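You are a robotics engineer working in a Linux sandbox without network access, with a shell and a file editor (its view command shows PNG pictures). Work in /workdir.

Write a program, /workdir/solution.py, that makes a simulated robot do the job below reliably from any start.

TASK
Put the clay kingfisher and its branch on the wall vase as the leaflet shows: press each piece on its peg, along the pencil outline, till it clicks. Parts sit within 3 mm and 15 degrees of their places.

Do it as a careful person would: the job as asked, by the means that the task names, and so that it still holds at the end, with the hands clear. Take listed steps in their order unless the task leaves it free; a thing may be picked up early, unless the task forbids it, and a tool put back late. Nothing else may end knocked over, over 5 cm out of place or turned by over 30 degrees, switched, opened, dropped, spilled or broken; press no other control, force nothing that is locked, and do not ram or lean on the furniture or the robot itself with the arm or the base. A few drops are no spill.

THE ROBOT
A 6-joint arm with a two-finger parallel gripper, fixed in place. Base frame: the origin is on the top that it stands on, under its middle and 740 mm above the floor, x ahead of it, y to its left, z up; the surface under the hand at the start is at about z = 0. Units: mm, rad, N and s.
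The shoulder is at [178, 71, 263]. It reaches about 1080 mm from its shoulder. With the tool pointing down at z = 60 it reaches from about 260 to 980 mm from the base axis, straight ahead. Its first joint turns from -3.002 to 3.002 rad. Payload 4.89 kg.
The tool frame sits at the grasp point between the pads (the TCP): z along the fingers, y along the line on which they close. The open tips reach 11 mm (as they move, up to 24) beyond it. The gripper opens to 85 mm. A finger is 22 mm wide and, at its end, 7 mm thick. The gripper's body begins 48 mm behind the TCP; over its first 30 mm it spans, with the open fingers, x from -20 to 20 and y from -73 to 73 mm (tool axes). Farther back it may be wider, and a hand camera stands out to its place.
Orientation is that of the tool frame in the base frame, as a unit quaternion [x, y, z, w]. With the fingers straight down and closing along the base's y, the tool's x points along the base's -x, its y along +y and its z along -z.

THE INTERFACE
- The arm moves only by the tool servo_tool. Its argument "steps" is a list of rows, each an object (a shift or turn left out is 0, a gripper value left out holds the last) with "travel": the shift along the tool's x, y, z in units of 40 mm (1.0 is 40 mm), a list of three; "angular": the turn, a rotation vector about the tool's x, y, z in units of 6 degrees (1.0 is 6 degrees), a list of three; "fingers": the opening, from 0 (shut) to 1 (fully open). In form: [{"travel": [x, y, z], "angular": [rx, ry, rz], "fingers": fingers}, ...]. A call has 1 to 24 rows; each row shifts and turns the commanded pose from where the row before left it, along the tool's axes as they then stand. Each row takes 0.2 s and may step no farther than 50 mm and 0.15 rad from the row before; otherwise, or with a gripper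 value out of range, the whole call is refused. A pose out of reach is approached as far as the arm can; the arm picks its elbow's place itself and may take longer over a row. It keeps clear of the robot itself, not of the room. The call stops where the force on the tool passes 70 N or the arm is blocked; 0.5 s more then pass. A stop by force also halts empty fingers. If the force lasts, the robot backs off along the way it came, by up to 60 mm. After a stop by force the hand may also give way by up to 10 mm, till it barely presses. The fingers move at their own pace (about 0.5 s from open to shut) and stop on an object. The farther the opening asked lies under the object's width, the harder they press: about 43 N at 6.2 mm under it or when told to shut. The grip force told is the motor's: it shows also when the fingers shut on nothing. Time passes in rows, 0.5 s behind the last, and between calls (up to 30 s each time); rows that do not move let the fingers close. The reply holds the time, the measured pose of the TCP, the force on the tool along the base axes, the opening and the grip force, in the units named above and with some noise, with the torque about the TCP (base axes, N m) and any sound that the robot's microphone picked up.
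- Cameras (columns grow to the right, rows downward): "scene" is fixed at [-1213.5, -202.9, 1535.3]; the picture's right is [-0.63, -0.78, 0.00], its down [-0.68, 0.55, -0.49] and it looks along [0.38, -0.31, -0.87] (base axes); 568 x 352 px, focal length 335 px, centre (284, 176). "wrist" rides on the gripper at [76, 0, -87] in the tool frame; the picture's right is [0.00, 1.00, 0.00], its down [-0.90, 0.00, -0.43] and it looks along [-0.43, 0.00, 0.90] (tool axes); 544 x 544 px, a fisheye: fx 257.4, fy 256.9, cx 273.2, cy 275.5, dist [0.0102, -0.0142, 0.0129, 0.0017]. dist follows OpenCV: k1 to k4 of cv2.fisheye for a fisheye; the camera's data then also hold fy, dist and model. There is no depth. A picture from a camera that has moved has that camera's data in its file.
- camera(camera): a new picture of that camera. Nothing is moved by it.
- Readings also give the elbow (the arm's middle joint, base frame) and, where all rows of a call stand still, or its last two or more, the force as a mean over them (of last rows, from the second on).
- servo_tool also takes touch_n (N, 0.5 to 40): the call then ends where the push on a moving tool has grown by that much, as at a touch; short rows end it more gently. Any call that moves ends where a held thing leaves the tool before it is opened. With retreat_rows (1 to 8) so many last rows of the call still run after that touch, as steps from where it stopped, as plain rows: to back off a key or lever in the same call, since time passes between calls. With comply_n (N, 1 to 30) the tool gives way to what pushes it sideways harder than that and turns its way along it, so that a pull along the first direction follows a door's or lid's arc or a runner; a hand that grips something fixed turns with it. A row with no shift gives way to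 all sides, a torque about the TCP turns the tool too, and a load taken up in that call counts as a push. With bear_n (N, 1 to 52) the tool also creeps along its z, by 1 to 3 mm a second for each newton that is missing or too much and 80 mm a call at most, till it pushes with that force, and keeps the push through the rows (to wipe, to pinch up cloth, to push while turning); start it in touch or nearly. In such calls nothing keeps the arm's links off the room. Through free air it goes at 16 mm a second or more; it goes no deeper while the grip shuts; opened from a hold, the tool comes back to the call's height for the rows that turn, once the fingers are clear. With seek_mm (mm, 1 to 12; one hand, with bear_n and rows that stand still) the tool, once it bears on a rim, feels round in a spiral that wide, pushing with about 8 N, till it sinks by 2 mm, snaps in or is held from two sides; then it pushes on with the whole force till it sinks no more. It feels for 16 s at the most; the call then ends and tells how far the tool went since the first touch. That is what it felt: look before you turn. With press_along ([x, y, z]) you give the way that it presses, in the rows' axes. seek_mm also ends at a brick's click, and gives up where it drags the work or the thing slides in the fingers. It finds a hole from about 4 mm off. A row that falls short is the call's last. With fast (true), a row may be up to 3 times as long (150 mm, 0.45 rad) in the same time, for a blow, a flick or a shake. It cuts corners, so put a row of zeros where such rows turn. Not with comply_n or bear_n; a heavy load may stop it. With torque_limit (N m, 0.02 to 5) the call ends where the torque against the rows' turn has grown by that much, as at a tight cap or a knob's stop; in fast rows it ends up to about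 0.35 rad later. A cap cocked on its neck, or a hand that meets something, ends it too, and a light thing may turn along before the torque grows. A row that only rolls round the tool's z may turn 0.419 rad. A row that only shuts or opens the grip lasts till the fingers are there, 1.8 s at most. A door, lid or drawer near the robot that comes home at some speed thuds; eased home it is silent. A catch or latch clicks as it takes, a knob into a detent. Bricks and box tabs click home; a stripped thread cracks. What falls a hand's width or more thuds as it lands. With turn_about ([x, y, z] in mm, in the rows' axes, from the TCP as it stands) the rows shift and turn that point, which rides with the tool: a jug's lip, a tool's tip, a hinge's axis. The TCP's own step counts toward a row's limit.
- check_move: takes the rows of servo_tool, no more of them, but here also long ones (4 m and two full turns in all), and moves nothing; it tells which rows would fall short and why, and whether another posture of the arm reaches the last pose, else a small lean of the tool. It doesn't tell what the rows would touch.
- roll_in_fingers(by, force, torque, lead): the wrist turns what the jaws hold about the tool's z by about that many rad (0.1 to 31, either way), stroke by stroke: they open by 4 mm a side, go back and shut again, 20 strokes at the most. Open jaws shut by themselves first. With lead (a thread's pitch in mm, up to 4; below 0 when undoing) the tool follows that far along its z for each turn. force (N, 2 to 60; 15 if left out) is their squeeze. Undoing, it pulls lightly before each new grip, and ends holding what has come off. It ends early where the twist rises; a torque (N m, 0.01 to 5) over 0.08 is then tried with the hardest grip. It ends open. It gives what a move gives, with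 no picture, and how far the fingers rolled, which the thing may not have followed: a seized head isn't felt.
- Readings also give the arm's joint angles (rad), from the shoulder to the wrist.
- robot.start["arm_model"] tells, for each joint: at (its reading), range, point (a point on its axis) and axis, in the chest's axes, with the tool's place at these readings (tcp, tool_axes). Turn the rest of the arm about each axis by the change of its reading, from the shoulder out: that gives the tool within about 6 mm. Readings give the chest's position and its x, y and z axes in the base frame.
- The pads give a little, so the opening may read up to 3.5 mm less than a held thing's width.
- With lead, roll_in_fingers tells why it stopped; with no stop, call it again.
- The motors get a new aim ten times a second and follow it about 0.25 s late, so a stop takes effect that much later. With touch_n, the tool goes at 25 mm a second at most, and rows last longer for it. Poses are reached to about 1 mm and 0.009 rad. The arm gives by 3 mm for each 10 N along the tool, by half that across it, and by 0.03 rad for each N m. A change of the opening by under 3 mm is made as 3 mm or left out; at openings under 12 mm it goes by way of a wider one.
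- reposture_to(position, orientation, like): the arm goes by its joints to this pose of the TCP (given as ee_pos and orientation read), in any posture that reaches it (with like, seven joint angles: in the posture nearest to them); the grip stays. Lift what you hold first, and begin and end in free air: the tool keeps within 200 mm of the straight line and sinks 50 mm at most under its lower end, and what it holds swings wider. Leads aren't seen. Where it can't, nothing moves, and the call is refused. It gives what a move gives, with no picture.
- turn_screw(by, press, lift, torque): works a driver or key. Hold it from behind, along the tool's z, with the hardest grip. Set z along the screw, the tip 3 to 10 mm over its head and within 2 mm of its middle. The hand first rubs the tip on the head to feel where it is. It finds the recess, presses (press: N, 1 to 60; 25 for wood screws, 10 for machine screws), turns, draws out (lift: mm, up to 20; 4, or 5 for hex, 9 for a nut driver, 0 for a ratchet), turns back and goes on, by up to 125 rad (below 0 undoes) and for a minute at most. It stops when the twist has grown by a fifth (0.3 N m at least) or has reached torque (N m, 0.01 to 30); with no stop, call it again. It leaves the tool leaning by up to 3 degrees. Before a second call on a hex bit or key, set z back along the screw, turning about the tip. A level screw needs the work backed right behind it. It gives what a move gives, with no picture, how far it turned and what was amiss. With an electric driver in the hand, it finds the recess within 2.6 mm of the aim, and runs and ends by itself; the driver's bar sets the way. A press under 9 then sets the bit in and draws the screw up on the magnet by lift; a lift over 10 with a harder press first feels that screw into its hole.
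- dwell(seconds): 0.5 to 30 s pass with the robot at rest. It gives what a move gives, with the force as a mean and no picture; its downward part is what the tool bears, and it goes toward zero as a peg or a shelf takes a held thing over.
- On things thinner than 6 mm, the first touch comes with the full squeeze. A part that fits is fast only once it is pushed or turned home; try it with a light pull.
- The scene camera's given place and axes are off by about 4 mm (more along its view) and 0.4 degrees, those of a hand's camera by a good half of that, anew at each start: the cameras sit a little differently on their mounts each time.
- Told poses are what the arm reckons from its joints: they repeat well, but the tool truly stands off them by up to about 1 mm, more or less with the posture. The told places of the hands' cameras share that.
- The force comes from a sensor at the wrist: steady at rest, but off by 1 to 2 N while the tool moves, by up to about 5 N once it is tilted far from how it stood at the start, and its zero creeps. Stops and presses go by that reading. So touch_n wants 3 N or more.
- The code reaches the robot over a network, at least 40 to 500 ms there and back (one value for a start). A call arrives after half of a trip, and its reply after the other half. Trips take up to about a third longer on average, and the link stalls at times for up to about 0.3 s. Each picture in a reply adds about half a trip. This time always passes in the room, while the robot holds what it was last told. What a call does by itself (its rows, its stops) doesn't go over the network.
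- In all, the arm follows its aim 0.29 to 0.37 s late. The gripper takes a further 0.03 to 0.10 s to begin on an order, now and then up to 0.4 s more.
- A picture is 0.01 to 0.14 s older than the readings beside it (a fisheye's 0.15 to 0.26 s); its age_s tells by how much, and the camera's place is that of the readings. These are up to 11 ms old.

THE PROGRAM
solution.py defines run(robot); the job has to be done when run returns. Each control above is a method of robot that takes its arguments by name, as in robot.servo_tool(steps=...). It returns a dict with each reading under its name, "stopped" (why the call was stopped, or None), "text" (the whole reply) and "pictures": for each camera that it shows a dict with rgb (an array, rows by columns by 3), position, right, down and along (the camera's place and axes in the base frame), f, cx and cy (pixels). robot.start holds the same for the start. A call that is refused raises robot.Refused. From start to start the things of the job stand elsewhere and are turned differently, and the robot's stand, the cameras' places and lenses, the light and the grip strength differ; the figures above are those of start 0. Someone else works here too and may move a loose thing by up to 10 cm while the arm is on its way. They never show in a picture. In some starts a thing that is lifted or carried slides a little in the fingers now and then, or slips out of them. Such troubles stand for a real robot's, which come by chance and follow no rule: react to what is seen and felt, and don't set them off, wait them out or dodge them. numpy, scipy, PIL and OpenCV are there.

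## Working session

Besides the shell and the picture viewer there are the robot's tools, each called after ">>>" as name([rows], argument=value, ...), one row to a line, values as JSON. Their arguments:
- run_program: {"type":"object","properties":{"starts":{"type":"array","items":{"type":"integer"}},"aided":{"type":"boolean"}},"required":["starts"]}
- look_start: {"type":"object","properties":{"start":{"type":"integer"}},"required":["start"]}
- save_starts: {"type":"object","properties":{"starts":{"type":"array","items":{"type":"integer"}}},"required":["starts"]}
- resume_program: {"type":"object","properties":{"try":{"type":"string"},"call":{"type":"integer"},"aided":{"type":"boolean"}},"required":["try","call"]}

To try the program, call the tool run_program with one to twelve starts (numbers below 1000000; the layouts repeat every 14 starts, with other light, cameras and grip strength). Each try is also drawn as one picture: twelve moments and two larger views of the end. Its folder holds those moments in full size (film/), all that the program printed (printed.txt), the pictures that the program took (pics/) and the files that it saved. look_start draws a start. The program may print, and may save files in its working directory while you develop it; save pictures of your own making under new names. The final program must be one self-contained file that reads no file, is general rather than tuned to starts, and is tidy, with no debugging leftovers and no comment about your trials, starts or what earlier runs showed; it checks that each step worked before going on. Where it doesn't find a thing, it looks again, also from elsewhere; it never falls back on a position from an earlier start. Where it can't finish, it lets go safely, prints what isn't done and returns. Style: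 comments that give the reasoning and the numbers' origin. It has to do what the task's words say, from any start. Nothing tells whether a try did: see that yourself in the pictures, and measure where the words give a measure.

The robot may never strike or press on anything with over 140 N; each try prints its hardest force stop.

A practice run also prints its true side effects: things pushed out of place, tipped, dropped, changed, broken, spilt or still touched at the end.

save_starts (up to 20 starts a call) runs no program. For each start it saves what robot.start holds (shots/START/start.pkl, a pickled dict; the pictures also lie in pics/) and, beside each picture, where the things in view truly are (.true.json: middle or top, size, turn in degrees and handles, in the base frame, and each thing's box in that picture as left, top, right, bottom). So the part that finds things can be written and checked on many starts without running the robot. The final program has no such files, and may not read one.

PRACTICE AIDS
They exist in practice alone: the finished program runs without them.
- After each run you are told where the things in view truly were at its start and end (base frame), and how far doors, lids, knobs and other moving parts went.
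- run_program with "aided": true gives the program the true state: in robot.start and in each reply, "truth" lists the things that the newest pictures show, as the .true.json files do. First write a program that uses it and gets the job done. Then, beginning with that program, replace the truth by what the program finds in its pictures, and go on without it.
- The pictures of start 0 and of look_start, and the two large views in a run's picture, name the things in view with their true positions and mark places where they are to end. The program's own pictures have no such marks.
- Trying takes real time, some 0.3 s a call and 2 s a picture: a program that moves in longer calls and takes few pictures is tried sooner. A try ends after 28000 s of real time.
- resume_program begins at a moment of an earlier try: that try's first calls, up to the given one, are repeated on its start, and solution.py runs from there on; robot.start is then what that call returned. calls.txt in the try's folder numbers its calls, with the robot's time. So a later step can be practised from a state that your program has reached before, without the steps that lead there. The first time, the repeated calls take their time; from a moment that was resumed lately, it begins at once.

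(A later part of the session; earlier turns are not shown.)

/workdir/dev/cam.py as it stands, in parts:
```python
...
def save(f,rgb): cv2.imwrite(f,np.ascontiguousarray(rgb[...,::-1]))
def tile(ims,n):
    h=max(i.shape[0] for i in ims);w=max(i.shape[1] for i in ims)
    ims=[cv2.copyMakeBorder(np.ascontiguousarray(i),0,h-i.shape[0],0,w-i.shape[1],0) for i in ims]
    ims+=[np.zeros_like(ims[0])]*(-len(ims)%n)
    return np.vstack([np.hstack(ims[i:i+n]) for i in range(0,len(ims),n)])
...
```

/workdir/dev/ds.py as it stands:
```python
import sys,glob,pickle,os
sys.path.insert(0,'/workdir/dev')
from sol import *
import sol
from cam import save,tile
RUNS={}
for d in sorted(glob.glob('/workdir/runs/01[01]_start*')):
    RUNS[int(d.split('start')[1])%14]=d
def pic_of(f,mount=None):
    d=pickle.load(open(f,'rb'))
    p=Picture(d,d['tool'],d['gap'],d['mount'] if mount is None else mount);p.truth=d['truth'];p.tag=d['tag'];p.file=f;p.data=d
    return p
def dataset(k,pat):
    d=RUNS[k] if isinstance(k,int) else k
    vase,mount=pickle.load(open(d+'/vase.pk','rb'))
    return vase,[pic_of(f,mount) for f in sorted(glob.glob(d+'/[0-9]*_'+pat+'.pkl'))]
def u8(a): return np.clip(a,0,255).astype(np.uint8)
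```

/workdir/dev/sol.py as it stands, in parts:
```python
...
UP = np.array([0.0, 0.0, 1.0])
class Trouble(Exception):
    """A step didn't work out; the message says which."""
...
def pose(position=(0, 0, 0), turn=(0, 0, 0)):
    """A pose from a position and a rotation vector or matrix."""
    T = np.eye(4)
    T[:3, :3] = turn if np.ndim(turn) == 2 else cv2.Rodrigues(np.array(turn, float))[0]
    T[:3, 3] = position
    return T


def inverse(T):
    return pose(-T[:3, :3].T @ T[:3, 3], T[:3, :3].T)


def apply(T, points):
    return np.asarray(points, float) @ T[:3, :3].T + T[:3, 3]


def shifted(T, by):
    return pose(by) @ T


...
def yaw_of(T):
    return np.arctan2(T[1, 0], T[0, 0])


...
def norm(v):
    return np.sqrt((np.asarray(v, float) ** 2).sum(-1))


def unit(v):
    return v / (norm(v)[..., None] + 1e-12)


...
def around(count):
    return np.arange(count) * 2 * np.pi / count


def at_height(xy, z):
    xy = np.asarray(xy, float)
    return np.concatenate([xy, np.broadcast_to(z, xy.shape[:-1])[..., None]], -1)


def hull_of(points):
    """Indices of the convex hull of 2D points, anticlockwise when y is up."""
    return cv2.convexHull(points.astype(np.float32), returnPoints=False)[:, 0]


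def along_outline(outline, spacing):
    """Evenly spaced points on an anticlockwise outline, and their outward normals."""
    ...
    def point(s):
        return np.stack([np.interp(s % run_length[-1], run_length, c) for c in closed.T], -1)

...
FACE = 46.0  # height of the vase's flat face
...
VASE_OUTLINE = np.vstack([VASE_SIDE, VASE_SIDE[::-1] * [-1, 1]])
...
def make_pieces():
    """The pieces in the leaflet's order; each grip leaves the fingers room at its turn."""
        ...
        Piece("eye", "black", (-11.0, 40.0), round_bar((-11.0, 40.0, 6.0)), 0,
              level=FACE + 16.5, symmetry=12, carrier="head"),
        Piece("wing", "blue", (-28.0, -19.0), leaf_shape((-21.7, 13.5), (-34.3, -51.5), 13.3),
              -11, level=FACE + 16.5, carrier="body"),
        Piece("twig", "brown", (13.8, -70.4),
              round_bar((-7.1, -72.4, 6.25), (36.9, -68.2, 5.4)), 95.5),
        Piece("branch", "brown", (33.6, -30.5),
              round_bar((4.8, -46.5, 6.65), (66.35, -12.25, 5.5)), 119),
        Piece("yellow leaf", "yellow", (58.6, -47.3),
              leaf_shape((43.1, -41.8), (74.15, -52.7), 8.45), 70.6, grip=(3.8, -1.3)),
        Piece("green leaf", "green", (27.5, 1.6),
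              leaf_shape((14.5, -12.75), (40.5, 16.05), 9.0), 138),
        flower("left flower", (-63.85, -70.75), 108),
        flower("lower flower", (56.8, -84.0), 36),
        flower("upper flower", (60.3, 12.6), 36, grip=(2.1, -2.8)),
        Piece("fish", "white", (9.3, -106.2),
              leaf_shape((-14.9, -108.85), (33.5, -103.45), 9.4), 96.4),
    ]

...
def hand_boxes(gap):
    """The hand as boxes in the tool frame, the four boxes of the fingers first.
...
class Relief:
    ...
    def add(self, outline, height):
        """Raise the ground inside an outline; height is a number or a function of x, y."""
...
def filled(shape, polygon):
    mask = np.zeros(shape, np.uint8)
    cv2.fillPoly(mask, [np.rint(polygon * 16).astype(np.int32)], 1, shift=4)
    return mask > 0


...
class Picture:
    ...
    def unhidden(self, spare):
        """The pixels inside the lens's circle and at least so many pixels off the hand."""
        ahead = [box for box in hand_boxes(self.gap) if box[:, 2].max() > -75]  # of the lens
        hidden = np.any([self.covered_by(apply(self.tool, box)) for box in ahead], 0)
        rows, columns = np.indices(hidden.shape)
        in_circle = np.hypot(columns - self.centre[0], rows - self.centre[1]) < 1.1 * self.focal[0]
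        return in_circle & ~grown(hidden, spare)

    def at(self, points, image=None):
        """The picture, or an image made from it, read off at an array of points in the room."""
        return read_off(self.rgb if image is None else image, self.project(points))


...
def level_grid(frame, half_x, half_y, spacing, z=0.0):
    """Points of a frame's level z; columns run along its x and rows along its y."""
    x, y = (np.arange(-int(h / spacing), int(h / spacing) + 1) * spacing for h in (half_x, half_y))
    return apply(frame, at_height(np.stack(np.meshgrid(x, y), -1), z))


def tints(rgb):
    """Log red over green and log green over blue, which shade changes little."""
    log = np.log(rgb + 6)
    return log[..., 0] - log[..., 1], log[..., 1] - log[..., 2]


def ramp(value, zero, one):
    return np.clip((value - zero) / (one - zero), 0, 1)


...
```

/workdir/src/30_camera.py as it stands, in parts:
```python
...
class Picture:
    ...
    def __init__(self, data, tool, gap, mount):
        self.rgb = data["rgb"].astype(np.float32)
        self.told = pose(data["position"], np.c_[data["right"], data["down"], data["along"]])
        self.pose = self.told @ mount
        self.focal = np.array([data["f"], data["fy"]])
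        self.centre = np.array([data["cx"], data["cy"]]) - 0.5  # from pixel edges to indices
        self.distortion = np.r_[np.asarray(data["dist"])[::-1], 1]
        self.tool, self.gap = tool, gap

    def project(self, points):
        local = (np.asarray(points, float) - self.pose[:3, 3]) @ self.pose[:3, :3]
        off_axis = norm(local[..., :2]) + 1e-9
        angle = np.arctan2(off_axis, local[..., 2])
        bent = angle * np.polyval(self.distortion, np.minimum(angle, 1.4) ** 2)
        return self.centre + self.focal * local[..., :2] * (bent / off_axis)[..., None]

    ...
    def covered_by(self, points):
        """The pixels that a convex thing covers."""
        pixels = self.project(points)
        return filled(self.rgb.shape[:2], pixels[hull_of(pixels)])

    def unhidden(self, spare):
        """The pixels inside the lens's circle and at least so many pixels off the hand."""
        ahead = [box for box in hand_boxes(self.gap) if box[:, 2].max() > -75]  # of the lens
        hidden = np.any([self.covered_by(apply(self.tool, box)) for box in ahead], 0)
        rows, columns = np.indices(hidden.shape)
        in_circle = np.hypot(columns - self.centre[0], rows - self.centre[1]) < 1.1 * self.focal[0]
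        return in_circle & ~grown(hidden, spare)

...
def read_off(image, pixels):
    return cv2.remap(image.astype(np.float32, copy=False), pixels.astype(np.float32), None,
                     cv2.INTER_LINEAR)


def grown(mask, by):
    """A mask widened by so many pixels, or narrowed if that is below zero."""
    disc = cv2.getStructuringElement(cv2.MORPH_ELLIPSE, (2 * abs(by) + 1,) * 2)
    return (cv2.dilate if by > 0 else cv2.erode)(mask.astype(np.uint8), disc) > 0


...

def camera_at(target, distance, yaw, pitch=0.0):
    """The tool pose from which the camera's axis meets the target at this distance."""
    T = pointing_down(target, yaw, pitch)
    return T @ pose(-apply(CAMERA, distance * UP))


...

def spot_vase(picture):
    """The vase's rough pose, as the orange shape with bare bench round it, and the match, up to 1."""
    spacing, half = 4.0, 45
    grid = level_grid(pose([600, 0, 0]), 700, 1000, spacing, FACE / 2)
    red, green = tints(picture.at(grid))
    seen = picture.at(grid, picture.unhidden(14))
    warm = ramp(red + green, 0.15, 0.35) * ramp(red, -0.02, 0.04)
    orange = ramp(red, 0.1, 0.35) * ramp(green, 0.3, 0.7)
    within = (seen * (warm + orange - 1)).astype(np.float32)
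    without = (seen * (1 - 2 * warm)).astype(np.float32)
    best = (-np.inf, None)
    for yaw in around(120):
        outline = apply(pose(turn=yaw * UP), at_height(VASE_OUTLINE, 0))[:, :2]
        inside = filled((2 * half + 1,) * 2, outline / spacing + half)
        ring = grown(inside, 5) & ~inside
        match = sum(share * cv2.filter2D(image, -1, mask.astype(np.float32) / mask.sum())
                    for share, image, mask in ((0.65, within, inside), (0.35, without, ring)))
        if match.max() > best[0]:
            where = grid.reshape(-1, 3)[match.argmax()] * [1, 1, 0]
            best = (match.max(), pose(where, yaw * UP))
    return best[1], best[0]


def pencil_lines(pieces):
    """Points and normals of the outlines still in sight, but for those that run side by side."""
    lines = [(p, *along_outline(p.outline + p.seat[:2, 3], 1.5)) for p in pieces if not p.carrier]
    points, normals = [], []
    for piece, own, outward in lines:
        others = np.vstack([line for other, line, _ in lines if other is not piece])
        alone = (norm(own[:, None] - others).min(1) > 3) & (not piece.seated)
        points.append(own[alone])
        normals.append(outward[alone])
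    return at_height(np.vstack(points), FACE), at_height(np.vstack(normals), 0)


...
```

View /tmp/a.png

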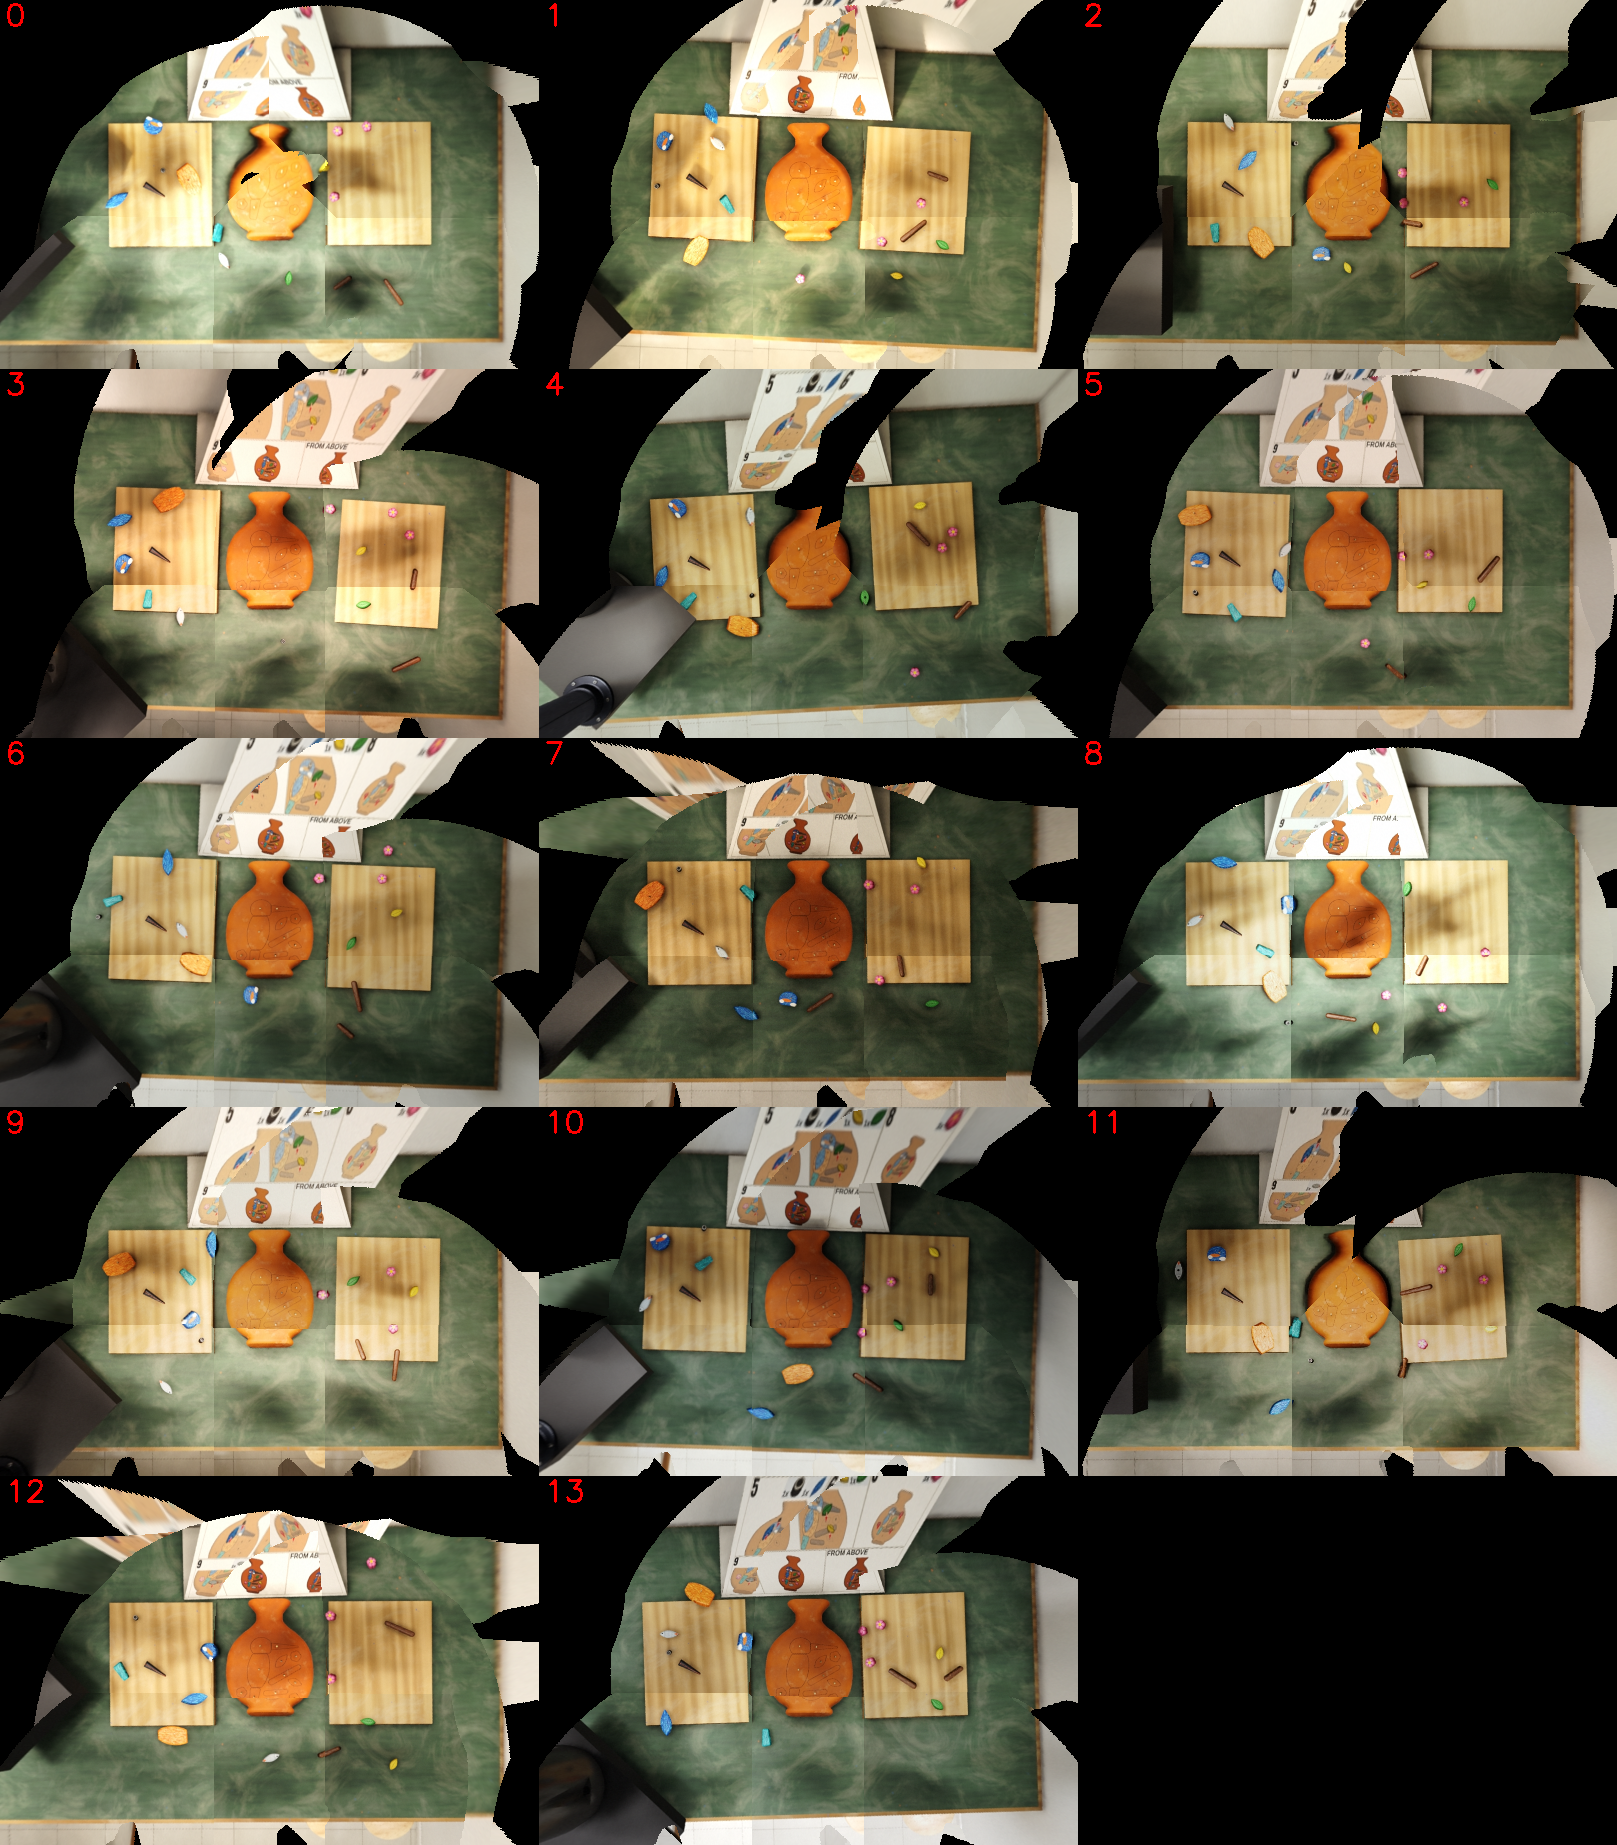

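```bash
cd /workdir; cat >> dev/ds.py <<'E'
NAMES={'body':'clay kingfisher body','head':'clay kingfisher head','tail':'clay kingfisher tail','beak':'clay kingfisher beak','eye':'clay kingfisher eye','wing':'clay kingfisher wing','twig':'short clay twig','branch':'long clay branch','yellow leaf':'yellow clay leaf','green leaf':'green clay leaf','flower':'pink clay flower','fish':'clay fish'}
SHORT={v:k for k,v in NAMES.items()}
def closeups(k):
    """list of (short name, truth, pictures)"""
    vase,P=dataset(k,'p[01]*');out=[]
    for tag in sorted({p.tag for p in P}):
        Q=[p for p in P if p.tag==tag];w=tag.split();name=' '.join(w[1:-2]);xy=np.array(w[-2:],float)
        ts=[min([t for t in q.truth if t['name']==name],key=lambda t:norm(t['centre'][:2]-xy),default=None) for q in Q]
        if any(t is None or norm(t['centre'][:2]-xy)>3 for t in ts): continue
        out.append((SHORT[name],ts[0],Q))
    return vase,out
E
cat > /tmp/a.py <<'E'
from ds import *
rows={n:[] for n in NAMES}
for k in range(14):
    vase,C=closeups(k);seen=set()
    for n,t,Q in C:
        if n in seen and t.get('tilt',0)<90: continue
        if n in seen: rows[n].pop()
        seen.add(n)
        F=pose(t['centre'],np.radians(t['yaw'])*UP)
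        h={'eye':14,'flower':20,'yellow leaf':22,'green leaf':22,'fish':30,'head':32,'tail':32}.get(n,45)
        g=level_grid(F,h,h,h/57,4)
        im=u8(Q[0].at(g)[::-1]).copy();cv2.putText(im,f"{k} {t.get('tilt',0):.0f}",(0,10),0,.35,(255,0,0),1);rows[n].append(im[:114,:114])
    for n in NAMES:
        if n not in seen: rows[n].append(np.zeros((114,114,3),np.uint8))
save('/tmp/a.png',tile([i for r in rows.values() for i in r],14))
print(t)
E
dev/py /tmp/a.py
```

```text
{'name': 'clay kingfisher wing', 'centre': [267.0, -29.0, 18.0], 'size': [28.0, 65.0, 12.0], 'yaw': 150.0, 'tilt': 0, 'foot_top_z': [12.0, 24.0]}
```

View /tmp/a.png

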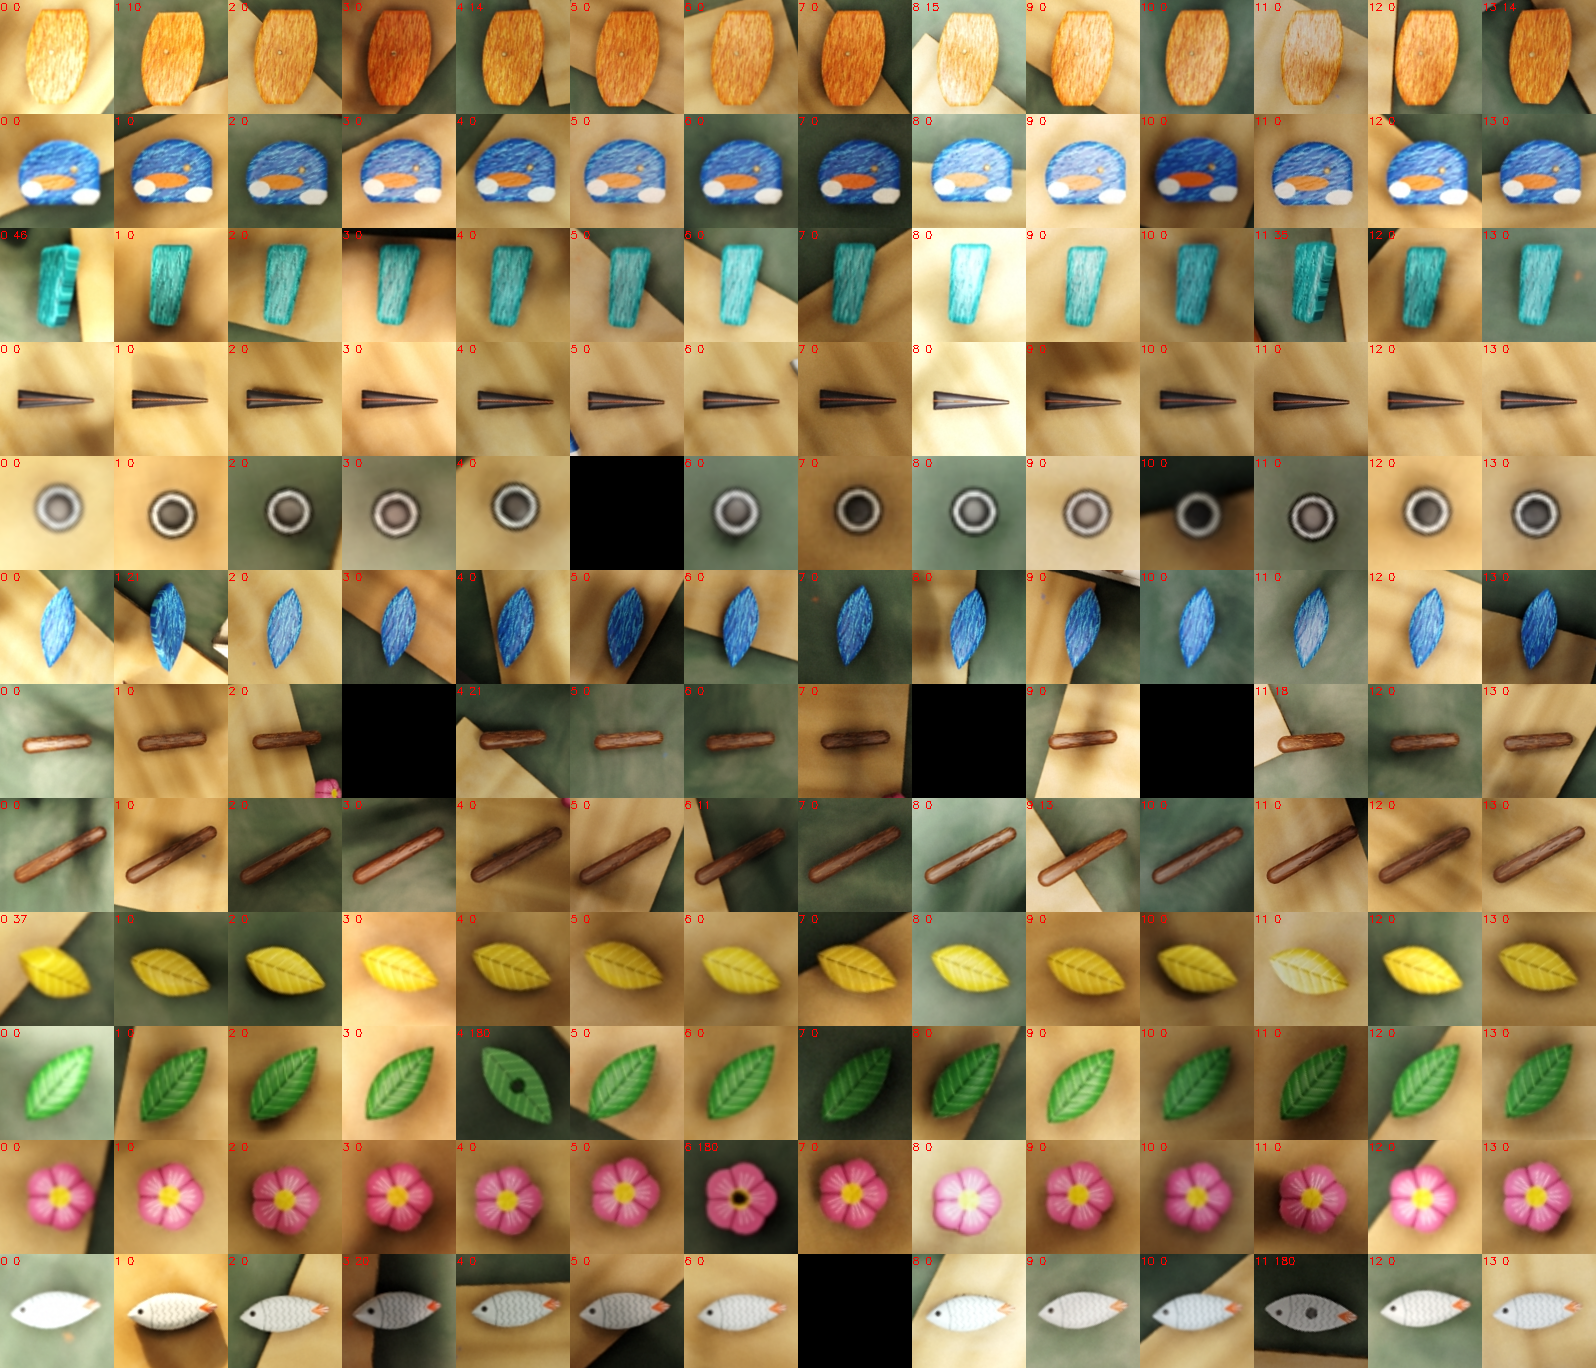

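```bash
cd /workdir; cat > /tmp/a.py <<'E'
from ds import *
S={}
def feat(rgb):
    r,g=tints(rgb);return np.stack([r,g,np.log(rgb.mean(-1)+6)],-1)
PC={('flower' if 'flower' in p.name else p.name):p for p in make_pieces()}
for k in range(14):
    vase,P=dataset(k,'survey')
    be=[];bo=[]
    for p in P:
        u=p.unhidden(6)
        for L,c,h,z in((be,(0,-280),(400,80),0),(bo,(-285,0),(100,120),12),(bo,(285,0),(100,120),12)):
            g=level_grid(vase@pose([*c,0]),*h,4,z);L.append(p.at(g)[p.at(g,u)>.99])
    be=feat(np.vstack(be));bo=feat(np.vstack(bo));w=np.median(be,0)
    print(k,'bench',w.round(2),'rel 1,99',(np.percentile(be,[3,97],0)-w)[:,:2].T.round(2).tolist(),'board',(np.percentile(bo,[8,50,92],0)-w).T.round(2).tolist())
    vase,C=closeups(k)
    for n,t,Q in C:
        if t['tilt']>12: continue
        o=PC[n].outline;o=o-(o.max(0)+o.min(0))/2
        pts=np.vstack([along_outline(o*s,1)[0] for s in(.8,.65,.5,.35,.2)])
        pts=apply(pose(t['centre'],np.radians(t['yaw'])*UP),at_height(pts,3))[None]
        for q in Q:
            f=np.median(feat(q.at(pts))[0],0)-w
            S.setdefault(n,[]).append(f)
for n,v in S.items(): print(n.ljust(12),np.percentile(v,[0,10,50,90,100],0).T.round(2).tolist())
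E
dev/py /tmp/a.py
```

```text
0 bench [-0.09  0.22  5.13] rel 1,99 [[-0.07, 0.09], [-0.06, 0.11]] board [[0.09, 0.18, 0.32], [0.0, 0.15, 0.34], [-0.13, 0.25, 0.36]]
1 bench [-0.05  0.32  5.02] rel 1,99 [[-0.09, 0.07], [-0.06, 0.12]] board [[0.12, 0.23, 0.32], [0.05, 0.18, 0.31], [-0.03, 0.25, 0.37]]
2 bench [-0.1   0.39  4.48] rel 1,99 [[-0.08, 0.1], [-0.09, 0.07]] board [[0.22, 0.27, 0.4], [0.01, 0.13, 0.33], [0.24, 0.63, 0.76]]
3 bench [-0.01  0.26  4.97] rel 1,99 [[-0.07, 0.07], [-0.05, 0.1]] board [[0.08, 0.19, 0.36], [0.02, 0.13, 0.35], [-0.08, 0.35, 0.46]]
4 bench [-0.13  0.31  4.55] rel 1,99 [[-0.08, 0.25], [-0.24, 0.07]] board [[0.25, 0.32, 0.44], [0.05, 0.2, 0.37], [0.06, 0.44, 0.61]]
5 bench [-0.09  0.26  4.64] rel 1,99 [[-0.08, 0.08], [-0.04, 0.09]] board [[0.24, 0.29, 0.36], [0.07, 0.17, 0.28], [0.18, 0.44, 0.55]]
6 bench [-0.14  0.29  4.55] rel 1,99 [[-0.09, 0.09], [-0.09, 0.07]] board [[0.26, 0.32, 0.4], [0.07, 0.18, 0.34], [0.25, 0.53, 0.7]]
7 bench [-0.14  0.34  4.21] rel 1,99 [[-0.08, 0.1], [-0.07, 0.06]] board [[0.34, 0.41, 0.47], [0.1, 0.27, 0.38], [0.41, 0.69, 0.91]]
8 bench [-0.14  0.19  5.01] rel 1,99 [[-0.09, 0.13], [-0.06, 0.1]] board [[0.14, 0.2, 0.32], [-0.08, 0.07, 0.25], [-0.01, 0.39, 0.51]]
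9 bench [-0.05  0.23  5.02] rel 1,99 [[-0.06, 0.06], [-0.05, 0.12]] board [[0.13, 0.18, 0.33], [-0.04, 0.13, 0.38], [-0.19, 0.23, 0.38]]
10 bench [-0.19  0.19  4.62] rel 1,99 [[-0.09, 0.47], [-0.06, 0.3]] board [[0.3, 0.39, 0.48], [0.12, 0.29, 0.43], [-0.2, 0.21, 0.5]]
11 bench [-0.04  0.21  4.9 ] rel 1,99 [[-0.1, 0.06], [-0.05, 0.09]] board [[0.15, 0.19, 0.35], [0.01, 0.16, 0.41], [-0.31, 0.21, 0.35]]
12 bench [-0.11  0.26  4.78] rel 1,99 [[-0.07, 0.18], [-0.05, 0.11]] board [[0.24, 0.29, 0.37], [0.06, 0.16, 0.29], [0.15, 0.45, 0.58]]
13 bench [-0.15  0.2   4.73] rel 1,99 [[-0.09, 0.07], [-0.05, 0.08]] board [[0.27, 0.33, 0.39], [0.12, 0.22, 0.35], [0.11, 0.32, 0.49]]
branch       [[0.43, 0.54, 0.63, 0.68, 0.76], [0.06, 0.08, 0.2, 0.3, 0.39], [-1.8, -0.85, -0.5, -0.17, 0.24]]
flower       [[0.2, 0.37, 0.71, 0.96, 1.11], [-0.61, -0.56, -0.47, -0.37, -0.27], [-0.55, -0.08, 0.31, 0.55, 0.89]]
twig         [[0.32, 0.39, 0.62, 0.67, 0.75], [0.08, 0.11, 0.19, 0.26, 0.35], [-1.16, -0.85, -0.34, -0.03, 0.04]]
green leaf   [[-0.77, -0.65, -0.53, -0.37, -0.26], [0.23, 0.38, 0.58, 0.73, 0.86], [-1.38, -0.83, -0.23, 0.07, 0.19]]
fish         [[0.06, 0.07, 0.11, 0.13, 0.15], [-0.34, -0.28, -0.22, -0.19, -0.17], [-0.08, 0.26, 0.54, 0.79, 0.98]]
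body         [[0.16, 0.26, 0.47, 0.67, 0.82], [0.14, 0.34, 0.59, 0.83, 0.94], [-0.34, 0.02, 0.24, 0.49, 0.94]]
eye          [[0.09, 0.13, 0.18, 0.23, 0.27], [-0.24, -0.21, -0.14, -0.1, -0.05], [-1.24, -0.58, -0.08, 0.12, 0.41]]
beak         [[0.23, 0.29, 0.34, 0.4, 0.45], [-0.23, -0.17, -0.1, -0.03, 0.08], [-1.62, -1.13, -0.65, -0.2, 0.09]]
head         [[-0.57, -0.5, -0.3, -0.16, -0.05], [-0.81, -0.7, -0.56, -0.41, -0.31], [-0.35, -0.13, 0.21, 0.43, 0.72]]
wing         [[-0.99, -0.75, -0.51, -0.24, -0.16], [-0.89, -0.77, -0.6, -0.43, -0.36], [-0.65, -0.47, 0.21, 0.49, 0.67]]
yellow leaf  [[0.02, 0.12, 0.24, 0.33, 0.39], [0.23, 0.48, 1.04, 1.22, 1.51], [-0.39, -0.04, 0.3, 0.48, 0.93]]
tail         [[-1.12, -0.92, -0.7, -0.37, -0.22], [-0.33, -0.3, -0.23, -0.19, -0.18], [-0.43, -0.21, 0.26, 0.5, 0.67]]
```

```bash
cd /workdir
cat > /tmp/a.py <<'E'
from ds import *
ims=[]
for k in (0,1,2,3,8,9,10,12):
    vase,P=dataset(k,'survey')
    _,F=dataset(k,'find')
    g=level_grid(vase,700,480,3.5,12)
    W=0;S=0
    for p in P:
        w=(p.at(g,p.unhidden(6))>.99)*(300/norm(g-p.pose[:3,3]))**4
        W=W+w;S=S+w[...,None]*p.at(g)
    im=S/(W[...,None]+1e-9);seen=W>0
    r,gg=tints(im)
    near=seen&(norm(g-vase[:3,3])<450)
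    cut=np.percentile(r[near],50)
    b=np.median(im[near&(r<cut)],0)
    gain=np.exp([-.11,0,-.22])*b[1]/b
    im=im*gain;r,gg=tints(im);v=np.log((im[...,1]+6)/b[1])
    print(k,b.round(),gain.round(2))
    cls=np.stack([ramp(r,-.04,.06)*ramp(gg,.1,.2),ramp(r,0,-.05)*ramp(gg,.08,.15),ramp(gg,.17,.1)*ramp(v,0,.3)],-1)*seen[...,None]
    ims+=[u8(im[::-1]),u8(cls[::-1]*255)]
save('/tmp/a.png',tile(ims,4))
E
dev/py /tmp/a.py
```

```text
0 [151. 165. 129.] [0.98 1.   1.02]
1 [130. 137.  95.] [0.94 1.   1.15]
2 [ 92. 100.  66.] [0.98 1.   1.22]
3 [138. 138. 103.] [0.89 1.   1.08]
8 [138. 156. 128.] [1.02 1.   0.98]
9 [143. 149. 116.] [0.93 1.   1.03]
10 [77. 95. 77.] [1.1 1.  1. ]
12 [106. 119.  89.] [1.   1.   1.08]
```

View /tmp/a.png

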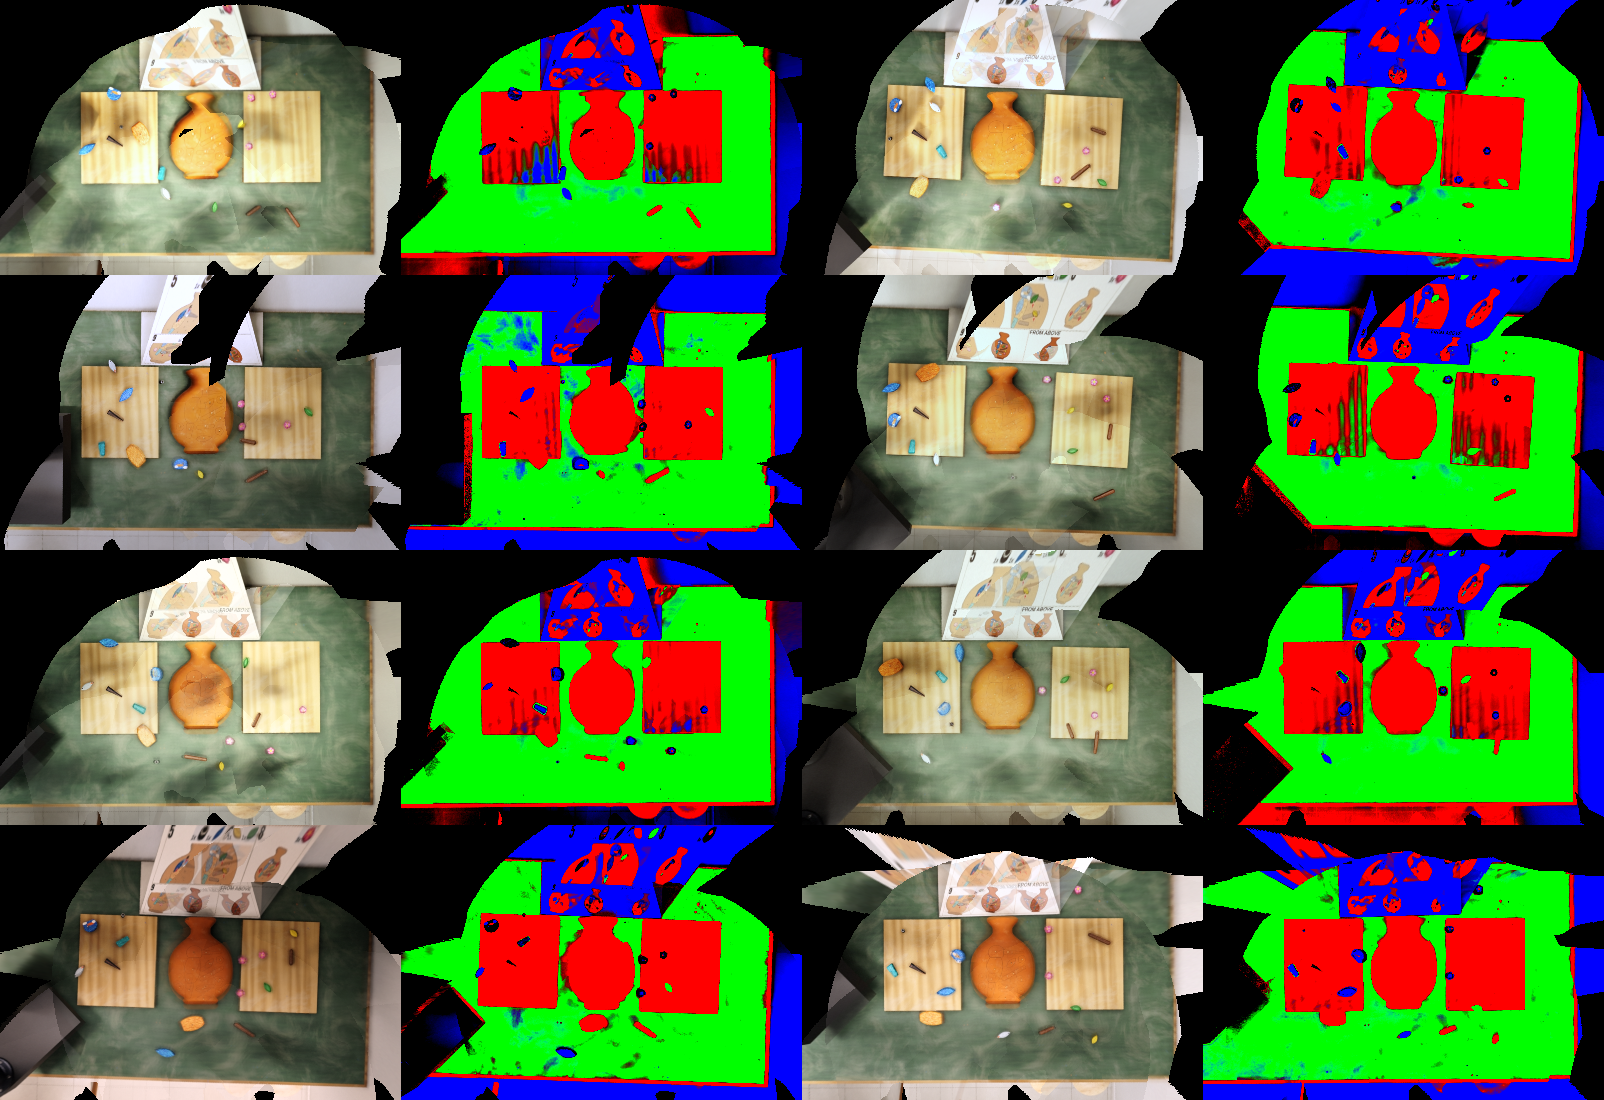

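```bash
cd /workdir; python - <<'E'
import re
s=open('src/30_camera.py').read()
a=s.index('def spot_vase'); b=s.index('def pencil_lines')
s=s[:a]+'''def spot_vase(picture):
    """The vase's rough pose, as the orange shape with bare bench round it, and the match."""
    grid = level_grid(pose([600, 0, 0]), 700, 1000, 4.0, FACE / 2)
    red, green = tints(picture.at(grid))
    seen = picture.at(grid, picture.unhidden(14))
    warm = ramp(red + green, 0.15, 0.35) * ramp(red, -0.02, 0.04)
    orange = ramp(red, 0.1, 0.35) * ramp(green, 0.3, 0.7)
    return match_outline(grid, seen * (warm + orange - 1), seen * (1 - 2 * warm),
                         VASE_OUTLINE, around(120))


'''+s[b:]
s=s.replace('''def camera_at(''','''def match_outline(grid, within, without, outline, yaws):
    """The pose on the bench that gathers most of one score inside an outline and of another
    round it, and its match. Scores and match run from -1 to 1; yaws count from the grid's x."""
    step = grid[0, 1] - grid[0, 0]
    half = int(norm(outline).max() / norm(step)) + 7
    best = (None, -np.inf)
    for yaw in yaws:
        cells = apply(pose(turn=yaw * UP), at_height(outline, 0))[:, :2] / norm(step)
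        inside = filled((2 * half + 1,) * 2, cells + half)
        ring = grown(inside, 5) & ~inside
        match = sum(share * cv2.filter2D(image.astype(np.float32), -1, mask / mask.sum())
                    for share, image, mask in ((0.65, within, inside), (0.35, without, ring)))
        if match.max() > best[1]:
            where = grid.reshape(-1, 3)[match.argmax()] * [1, 1, 0]
            best = (pose(where, (np.arctan2(step[1], step[0]) + yaw) * UP), match.max())
    return best


def camera_at(''')
s=s.replace('''        self.tool, self.gap = tool, gap
''','''        ahead = [box for box in hand_boxes(gap) if box[:, 2].max() > -75]  # of the lens
        self.hand = np.any([self.covered_by(apply(tool, box)) for box in ahead], 0)
        self.clear = self.unhidden(2).astype(np.float32)
''')
s=s.replace('''        ahead = [box for box in hand_boxes(self.gap) if box[:, 2].max() > -75]  # of the lens
        hidden = np.any([self.covered_by(apply(self.tool, box)) for box in ahead], 0)
        rows, columns = np.indices(hidden.shape)
''','''        rows, columns = np.indices(self.hand.shape)
''').replace("return in_circle & ~grown(hidden, spare)","return in_circle & ~grown(self.hand, spare)")
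open('src/30_camera.py','w').write(s)
E
cat > src/40_edges.py <<'E'
# ---------------------------------------------------------------- fitting convex things to edges

def contour(picture, points, count):
    """Points on a convex thing's silhouette, and its outward normals square to the line of sight.

    Half of them are spread by length and half by bend, so that a long thing's ends count too.
    """
    sight = points - picture.pose[:3, 3]
    ahead = unit(sight.mean(0))
    right = unit(np.cross(picture.pose[:3, 1], ahead))
    flat = sight @ np.c_[right, np.cross(ahead, right)] / (sight @ ahead)[:, None]
    ring = hull_of(1000 * flat)
    corners = points[np.r_[ring, ring[0]]]
    run_length = np.r_[0, np.cumsum(norm(np.diff(flat[np.r_[ring, ring[0]]], axis=0)))]
    s = np.linspace(0, run_length[-1], 200, endpoint=False)
    even = np.stack([np.interp(s, run_length, c) for c in corners.T], -1)
    normals = unit(np.cross(np.roll(even, -1, 0) - np.roll(even, 1, 0), even - picture.pose[:3, 3]))
    bend = ndimage.uniform_filter1d(norm(normals - np.roll(normals, 1, 0)), 15, mode="wrap")
    share = np.cumsum(bend / bend.sum() + 1 / len(s)) / 2
    chosen = np.searchsorted(share, (np.arange(count) + 0.5) / count)
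    return even[chosen], normals[chosen]


def shades(rgb):
    """Both tints and, weighted down because shadows change it most, the log brightness."""
    return np.stack([*tints(rgb), 0.4 * np.log(rgb.sum(-1) + 30)], -1)


def edge_offsets(picture, points, normals, reach):
    """How far out from each silhouette point the edge lies, and how clear it is, from 0 to 1."""
    pixel = norm(points.mean(0) - picture.pose[:3, 3]) / picture.focal[0]
    steps = int(np.ceil(2 * reach / pixel))
    across = np.arange(-steps - 4, steps + 11) * pixel / 2
    strips = picture.project(points[:, None] + across[:, None] * normals[:, None])
    rgb = ndimage.gaussian_filter(read_off(picture.rgb, strips), (0.7, 0.8, 0), mode=("wrap", "nearest", "nearest"))
    shade = shades(rgb)
    jump = norm(shade[:, 4:] - shade[:, :-4])
    jump = jump ** 2 / (jump ** 2 + EPS ** 2)
    # Patterns and highlights make edges too, but only the rim has calm ground outside it.
    size = 2 * steps + 1
    slope = norm(rgb[:, 2:] - rgb[:, :-2])
    before, peak, after = (slope[:, i:i + size] for i in (2, 3, 4))
    rating = (jump[:, 2:2 + size] - CALM * (jump[:, 7:7 + size] + jump[:, 10:]) / 2
              - NEAR * (across[4:4 + size] / reach) ** 2 - ((peak < before) | (peak < after)))
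    each, index = np.arange(len(points)), rating.argmax(1)
    before, peak, after = (a[each, index] for a in (before, peak, after))
    between = np.clip((after - before) / (2 * np.maximum(2 * peak - before - after, 1e-3)), -1, 1)
    seen = read_off(picture.clear, strips).min(1) > 0.5
    clear = jump[each, index + 2] * (peak >= before) * (peak >= after)
    return (across[index + 4] + between * pixel / 2)[seen], clear[seen], seen

EPS, CALM, NEAR = 0.07, 0.6, 0.25

def fit_edges(pictures, points, T, reaches, stiffness, count=60):
    """The pose near T at which a convex thing's silhouettes lie on edges, and the share that do.

    stiffness holds the shifts along and the turns about x, y and z back at T; at 1 it counts as
    one edge point.
    """
    middle = points.mean(0)
    lever, moved = norm(points - middle).mean(), np.zeros(6)
    for reach in reaches:
        centre, slopes, offsets, weights = apply(T, middle), [], [], []
        for picture in pictures:
            rim, normals = contour(picture, apply(T, points), count)
            offset, clear, seen = edge_offsets(picture, rim, normals, reach)
            slopes.append(np.c_[normals, np.cross(rim - centre, normals) / lever][seen])
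            offsets.append(offset)
            weights.append(clear)
        slopes, offsets, weights = (np.concatenate(a) for a in (slopes, offsets, weights))
        change = np.zeros(6)
        for scale in (0.8, 0.4, 0.25, 0.25):
            trust = weights / (1 + ((offsets - slopes @ change) / (scale * reach)) ** 2)
            change = np.linalg.solve(slopes.T * trust @ slopes + np.diag(np.add(stiffness, 0.1)),
                                     slopes.T * trust @ offsets - stiffness * moved)
        moved += change
        T = pose(centre + change[:3], change[3:] / lever) @ shifted(T, -centre)
    agreement = weights / (1 + ((offsets - slopes @ change) / (0.35 * reach)) ** 2)
    return T, agreement.sum() / max(len(agreement), count / 3)


E
cat > src/60_bench.py <<'E'
# ---------------------------------------------------------------- the bench

def rectangle(left, right, front, back):
    return np.array([(left, front), (right, front), (right, back), (left, back)], float)


ROBOT_PLATE = rectangle(-200, 152, -218, 137)  # the arm's own mounting plate, 93 mm high
BOARD, BOARD_HEIGHT = rectangle(-135, 135, -160, 160), 12.0
LEAFLET = rectangle(-210, 210, 0, 195)  # its frame is at the middle of its lower edge
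LEAFLET_HEIGHT, LEAFLET_SLOPE = 265.0, 1.7


def mosaic(pictures, grid):
    """The pictures blended on a level grid, the nearest weighing most, and which cells show."""
    weights = [(p.at(grid, p.unhidden(6)) > 0.99) / norm(grid - p.pose[:3, 3]) ** 4 for p in pictures]
    total = sum(weights)
    blend = sum(w[..., None] * p.at(grid) for w, p in zip(weights, pictures))
    return blend / (total[..., None] + 1e-20), total > 0


class Bench:
    """What is known to stand on the bench."""

    def __init__(self, pieces):
        self.pieces = pieces
        self.vase = self.leaflet = self.top = None
        self.boards, self.walls = [], []

    def map(self, pictures):
        """Find the boards, the leaflet and the bench's own edges in pictures from above."""
        grid = level_grid(self.vase, 800, 600, 4.0, BOARD_HEIGHT / 2)
        rgb, seen = mosaic(pictures, grid)
        shade = shades(rgb)
        near = shade[seen & (norm(grid - self.vase[:3, 3]) < 450)]
        # Round the vase, the less red half of all that shows is the green bench top.
        red, green, bright = np.moveaxis(shade - np.median(near[near[:, 0] < np.median(near[:, 0])], 0), -1, 0)
        wood = ramp(red, 0.05, 0.14) * ramp(green, -0.1, -0.02)
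        paper = ramp(red - green + bright, 0.2, 0.35)
        bare = (1 - np.maximum(wood, paper)) * ramp(green, -0.18, -0.1)

        def outside(T, outline):
            local = apply(inverse(self.vase) @ T, at_height(outline, 0))[:, :2]
            return ~grown(filled(seen.shape, (local + [800, 600]) / 4), 3)

        unknown = seen & outside(self.vase, VASE_OUTLINE)
        slab = np.vstack([at_height(BOARD, 0), at_height(BOARD, BOARD_HEIGHT)])
        self.boards = []
        for _ in range(2):
            board, match = match_outline(grid, unknown * 2 * wood - seen, unknown * (2 * bare - 1),
                                         BOARD, around(180)[:90])
            if match < 0.3:
                raise Trouble("the ware boards weren't found")
            board, _ = fit_edges(pictures, slab, board, (8, 5, 3), np.array([0, 0, 1e4, 1e4, 1e4, 0]), 150)
            self.boards.append(board)
            unknown &= outside(board, BOARD)
            self.dbg = [match, _]
        self.leaflet, match = match_outline(grid, unknown * (1 - 2 * bare), unknown * (2 * bare - 1),
                                            LEAFLET * [1, 0.6], np.radians(range(-10, 11)))
        self.dbg.append(match)
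        patches, _ = ndimage.label(grown(grown(seen & (bare > 0.5) | (seen & ~unknown), -3), 3))
        top = grid[patches == patches[seen.shape[0] // 2, seen.shape[1] // 2]][:, :2]
        self.top = cv2.boxPoints(cv2.minAreaRect(top.astype(np.float32)))
        self.dbgim = rgb, np.stack([wood, bare, paper], -1) * 255 * seen[..., None]


E
cat > /tmp/a.py <<'E'
from ds import *
import time
ims=[]
for k in range(14):
    vase,P=dataset(k,'survey')
    B=Bench([]);B.vase=vase;t0=time.time();B.map(P)
    T={t['name']:t for p in P for t in p.truth}
    e=[]
    for b in B.boards:
        t=min([t for n,t in T.items() if 'board' in n],key=lambda t:norm(t['centre']-b[:3,3]))
        e+=[(b[:2,3]-t['centre'][:2]).round(1),round((np.degrees(yaw_of(b))-t['yaw']+90)%180-90,1)]
    t=T.get('kingfisher leaflet')
    print(k,*e,t and (apply(inverse(B.leaflet),t['centre']).round()[:2],round(np.degrees(yaw_of(B.leaflet))-t['yaw'],1)),np.round(B.dbg,2),round(time.time()-t0,1))
    im=u8(B.dbgim[1]).copy()
    for poly in [apply(b,at_height(BOARD,0)) for b in B.boards]+[apply(B.leaflet,at_height(LEAFLET,0)),at_height(B.top,0)]:
        cv2.polylines(im,[np.int32((apply(inverse(vase),poly)[:,:2]+[800,600])/4)],True,(255,255,255))
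    ims.append(im[::-1])
save('/tmp/a.png',tile(ims,4))
E
dev/py /tmp/a.py
```

```text
0 [0.2 0.9] 0.1 [1.1 1.1] 0.1 (array([-0., 93.]), np.float64(-0.3)) [0.61 0.58 0.55] 1.7
1 [0.7 3.1] 0.7 [-0.4  0.1] -0.0 (array([-396.,  797.]), np.float64(-0.1)) [0.73 0.53 0.58] 1.7
2 [-0.3  0.8] -0.1 [-0.7  2.1] 0.3 (array([ 85., 789.]), np.float64(0.3)) [0.79 0.48 0.6 ] 1.6
3 [ 0.1 -1.5] 0.0 [ 0.6 -0.7] -0.0 (array([-1., 94.]), np.float64(-0.3)) [0.67 0.54 0.62] 1.7
4 [1.8 0.1] -0.2 [ 0.  -0.2] -0.1 None [0.58 0.43 0.57] 1.7
5 [-0.6  2.9] -0.1 [-2.   1.6] 0.0 (array([ 2., 97.]), np.float64(0.2)) [0.81 0.6  0.59] 1.7
6 [0.7 1.5] 0.1 [-0.7 -0.8] 0.1 (array([-112.,  790.]), np.float64(0.3)) [0.79 0.54 0.59] 1.7
7 [ 3.  -0.8] -0.2 [ 3.3 -0.8] -0.1 (array([-801.,   96.]), np.float64(0.6)) [0.83 0.56 0.63] 1.6
8 [-0.7 -1.6] -0.2 [ 0.2 -1.5] -0.1 (array([-0., 97.]), np.float64(-0.4)) [0.75 0.5  0.59] 1.6
9 [-1.5  0.2] -0.3 [-1.5 -1.1] -0.0 (array([ 5., 94.]), np.float64(-0.2)) [0.8  0.53 0.6 ] 1.6
10 [0.8 1.8] 0.1 [-0.7  0.2] 0.1 (array([ -8., 790.]), np.float64(0.1)) [0.78 0.44 0.59] 1.6
11 [ 0.3 -1.3] -0.0 [-2.2 -0.7] 0.6 (array([ 88., 797.]), np.float64(1.3)) [0.82 0.49 0.6 ] 1.6
12 [ 1.9 -0.4] -0.2 [ 2.3 -0.4] -0.3 (array([182., 795.]), np.float64(-1.5)) [0.79 0.5  0.6 ] 1.6
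13 [1.  0.9] -0.1 [1.2 0.4] -0.1 (array([-131.,  789.]), np.float64(-0.9)) [0.78 0.49 0.58] 1.6
```

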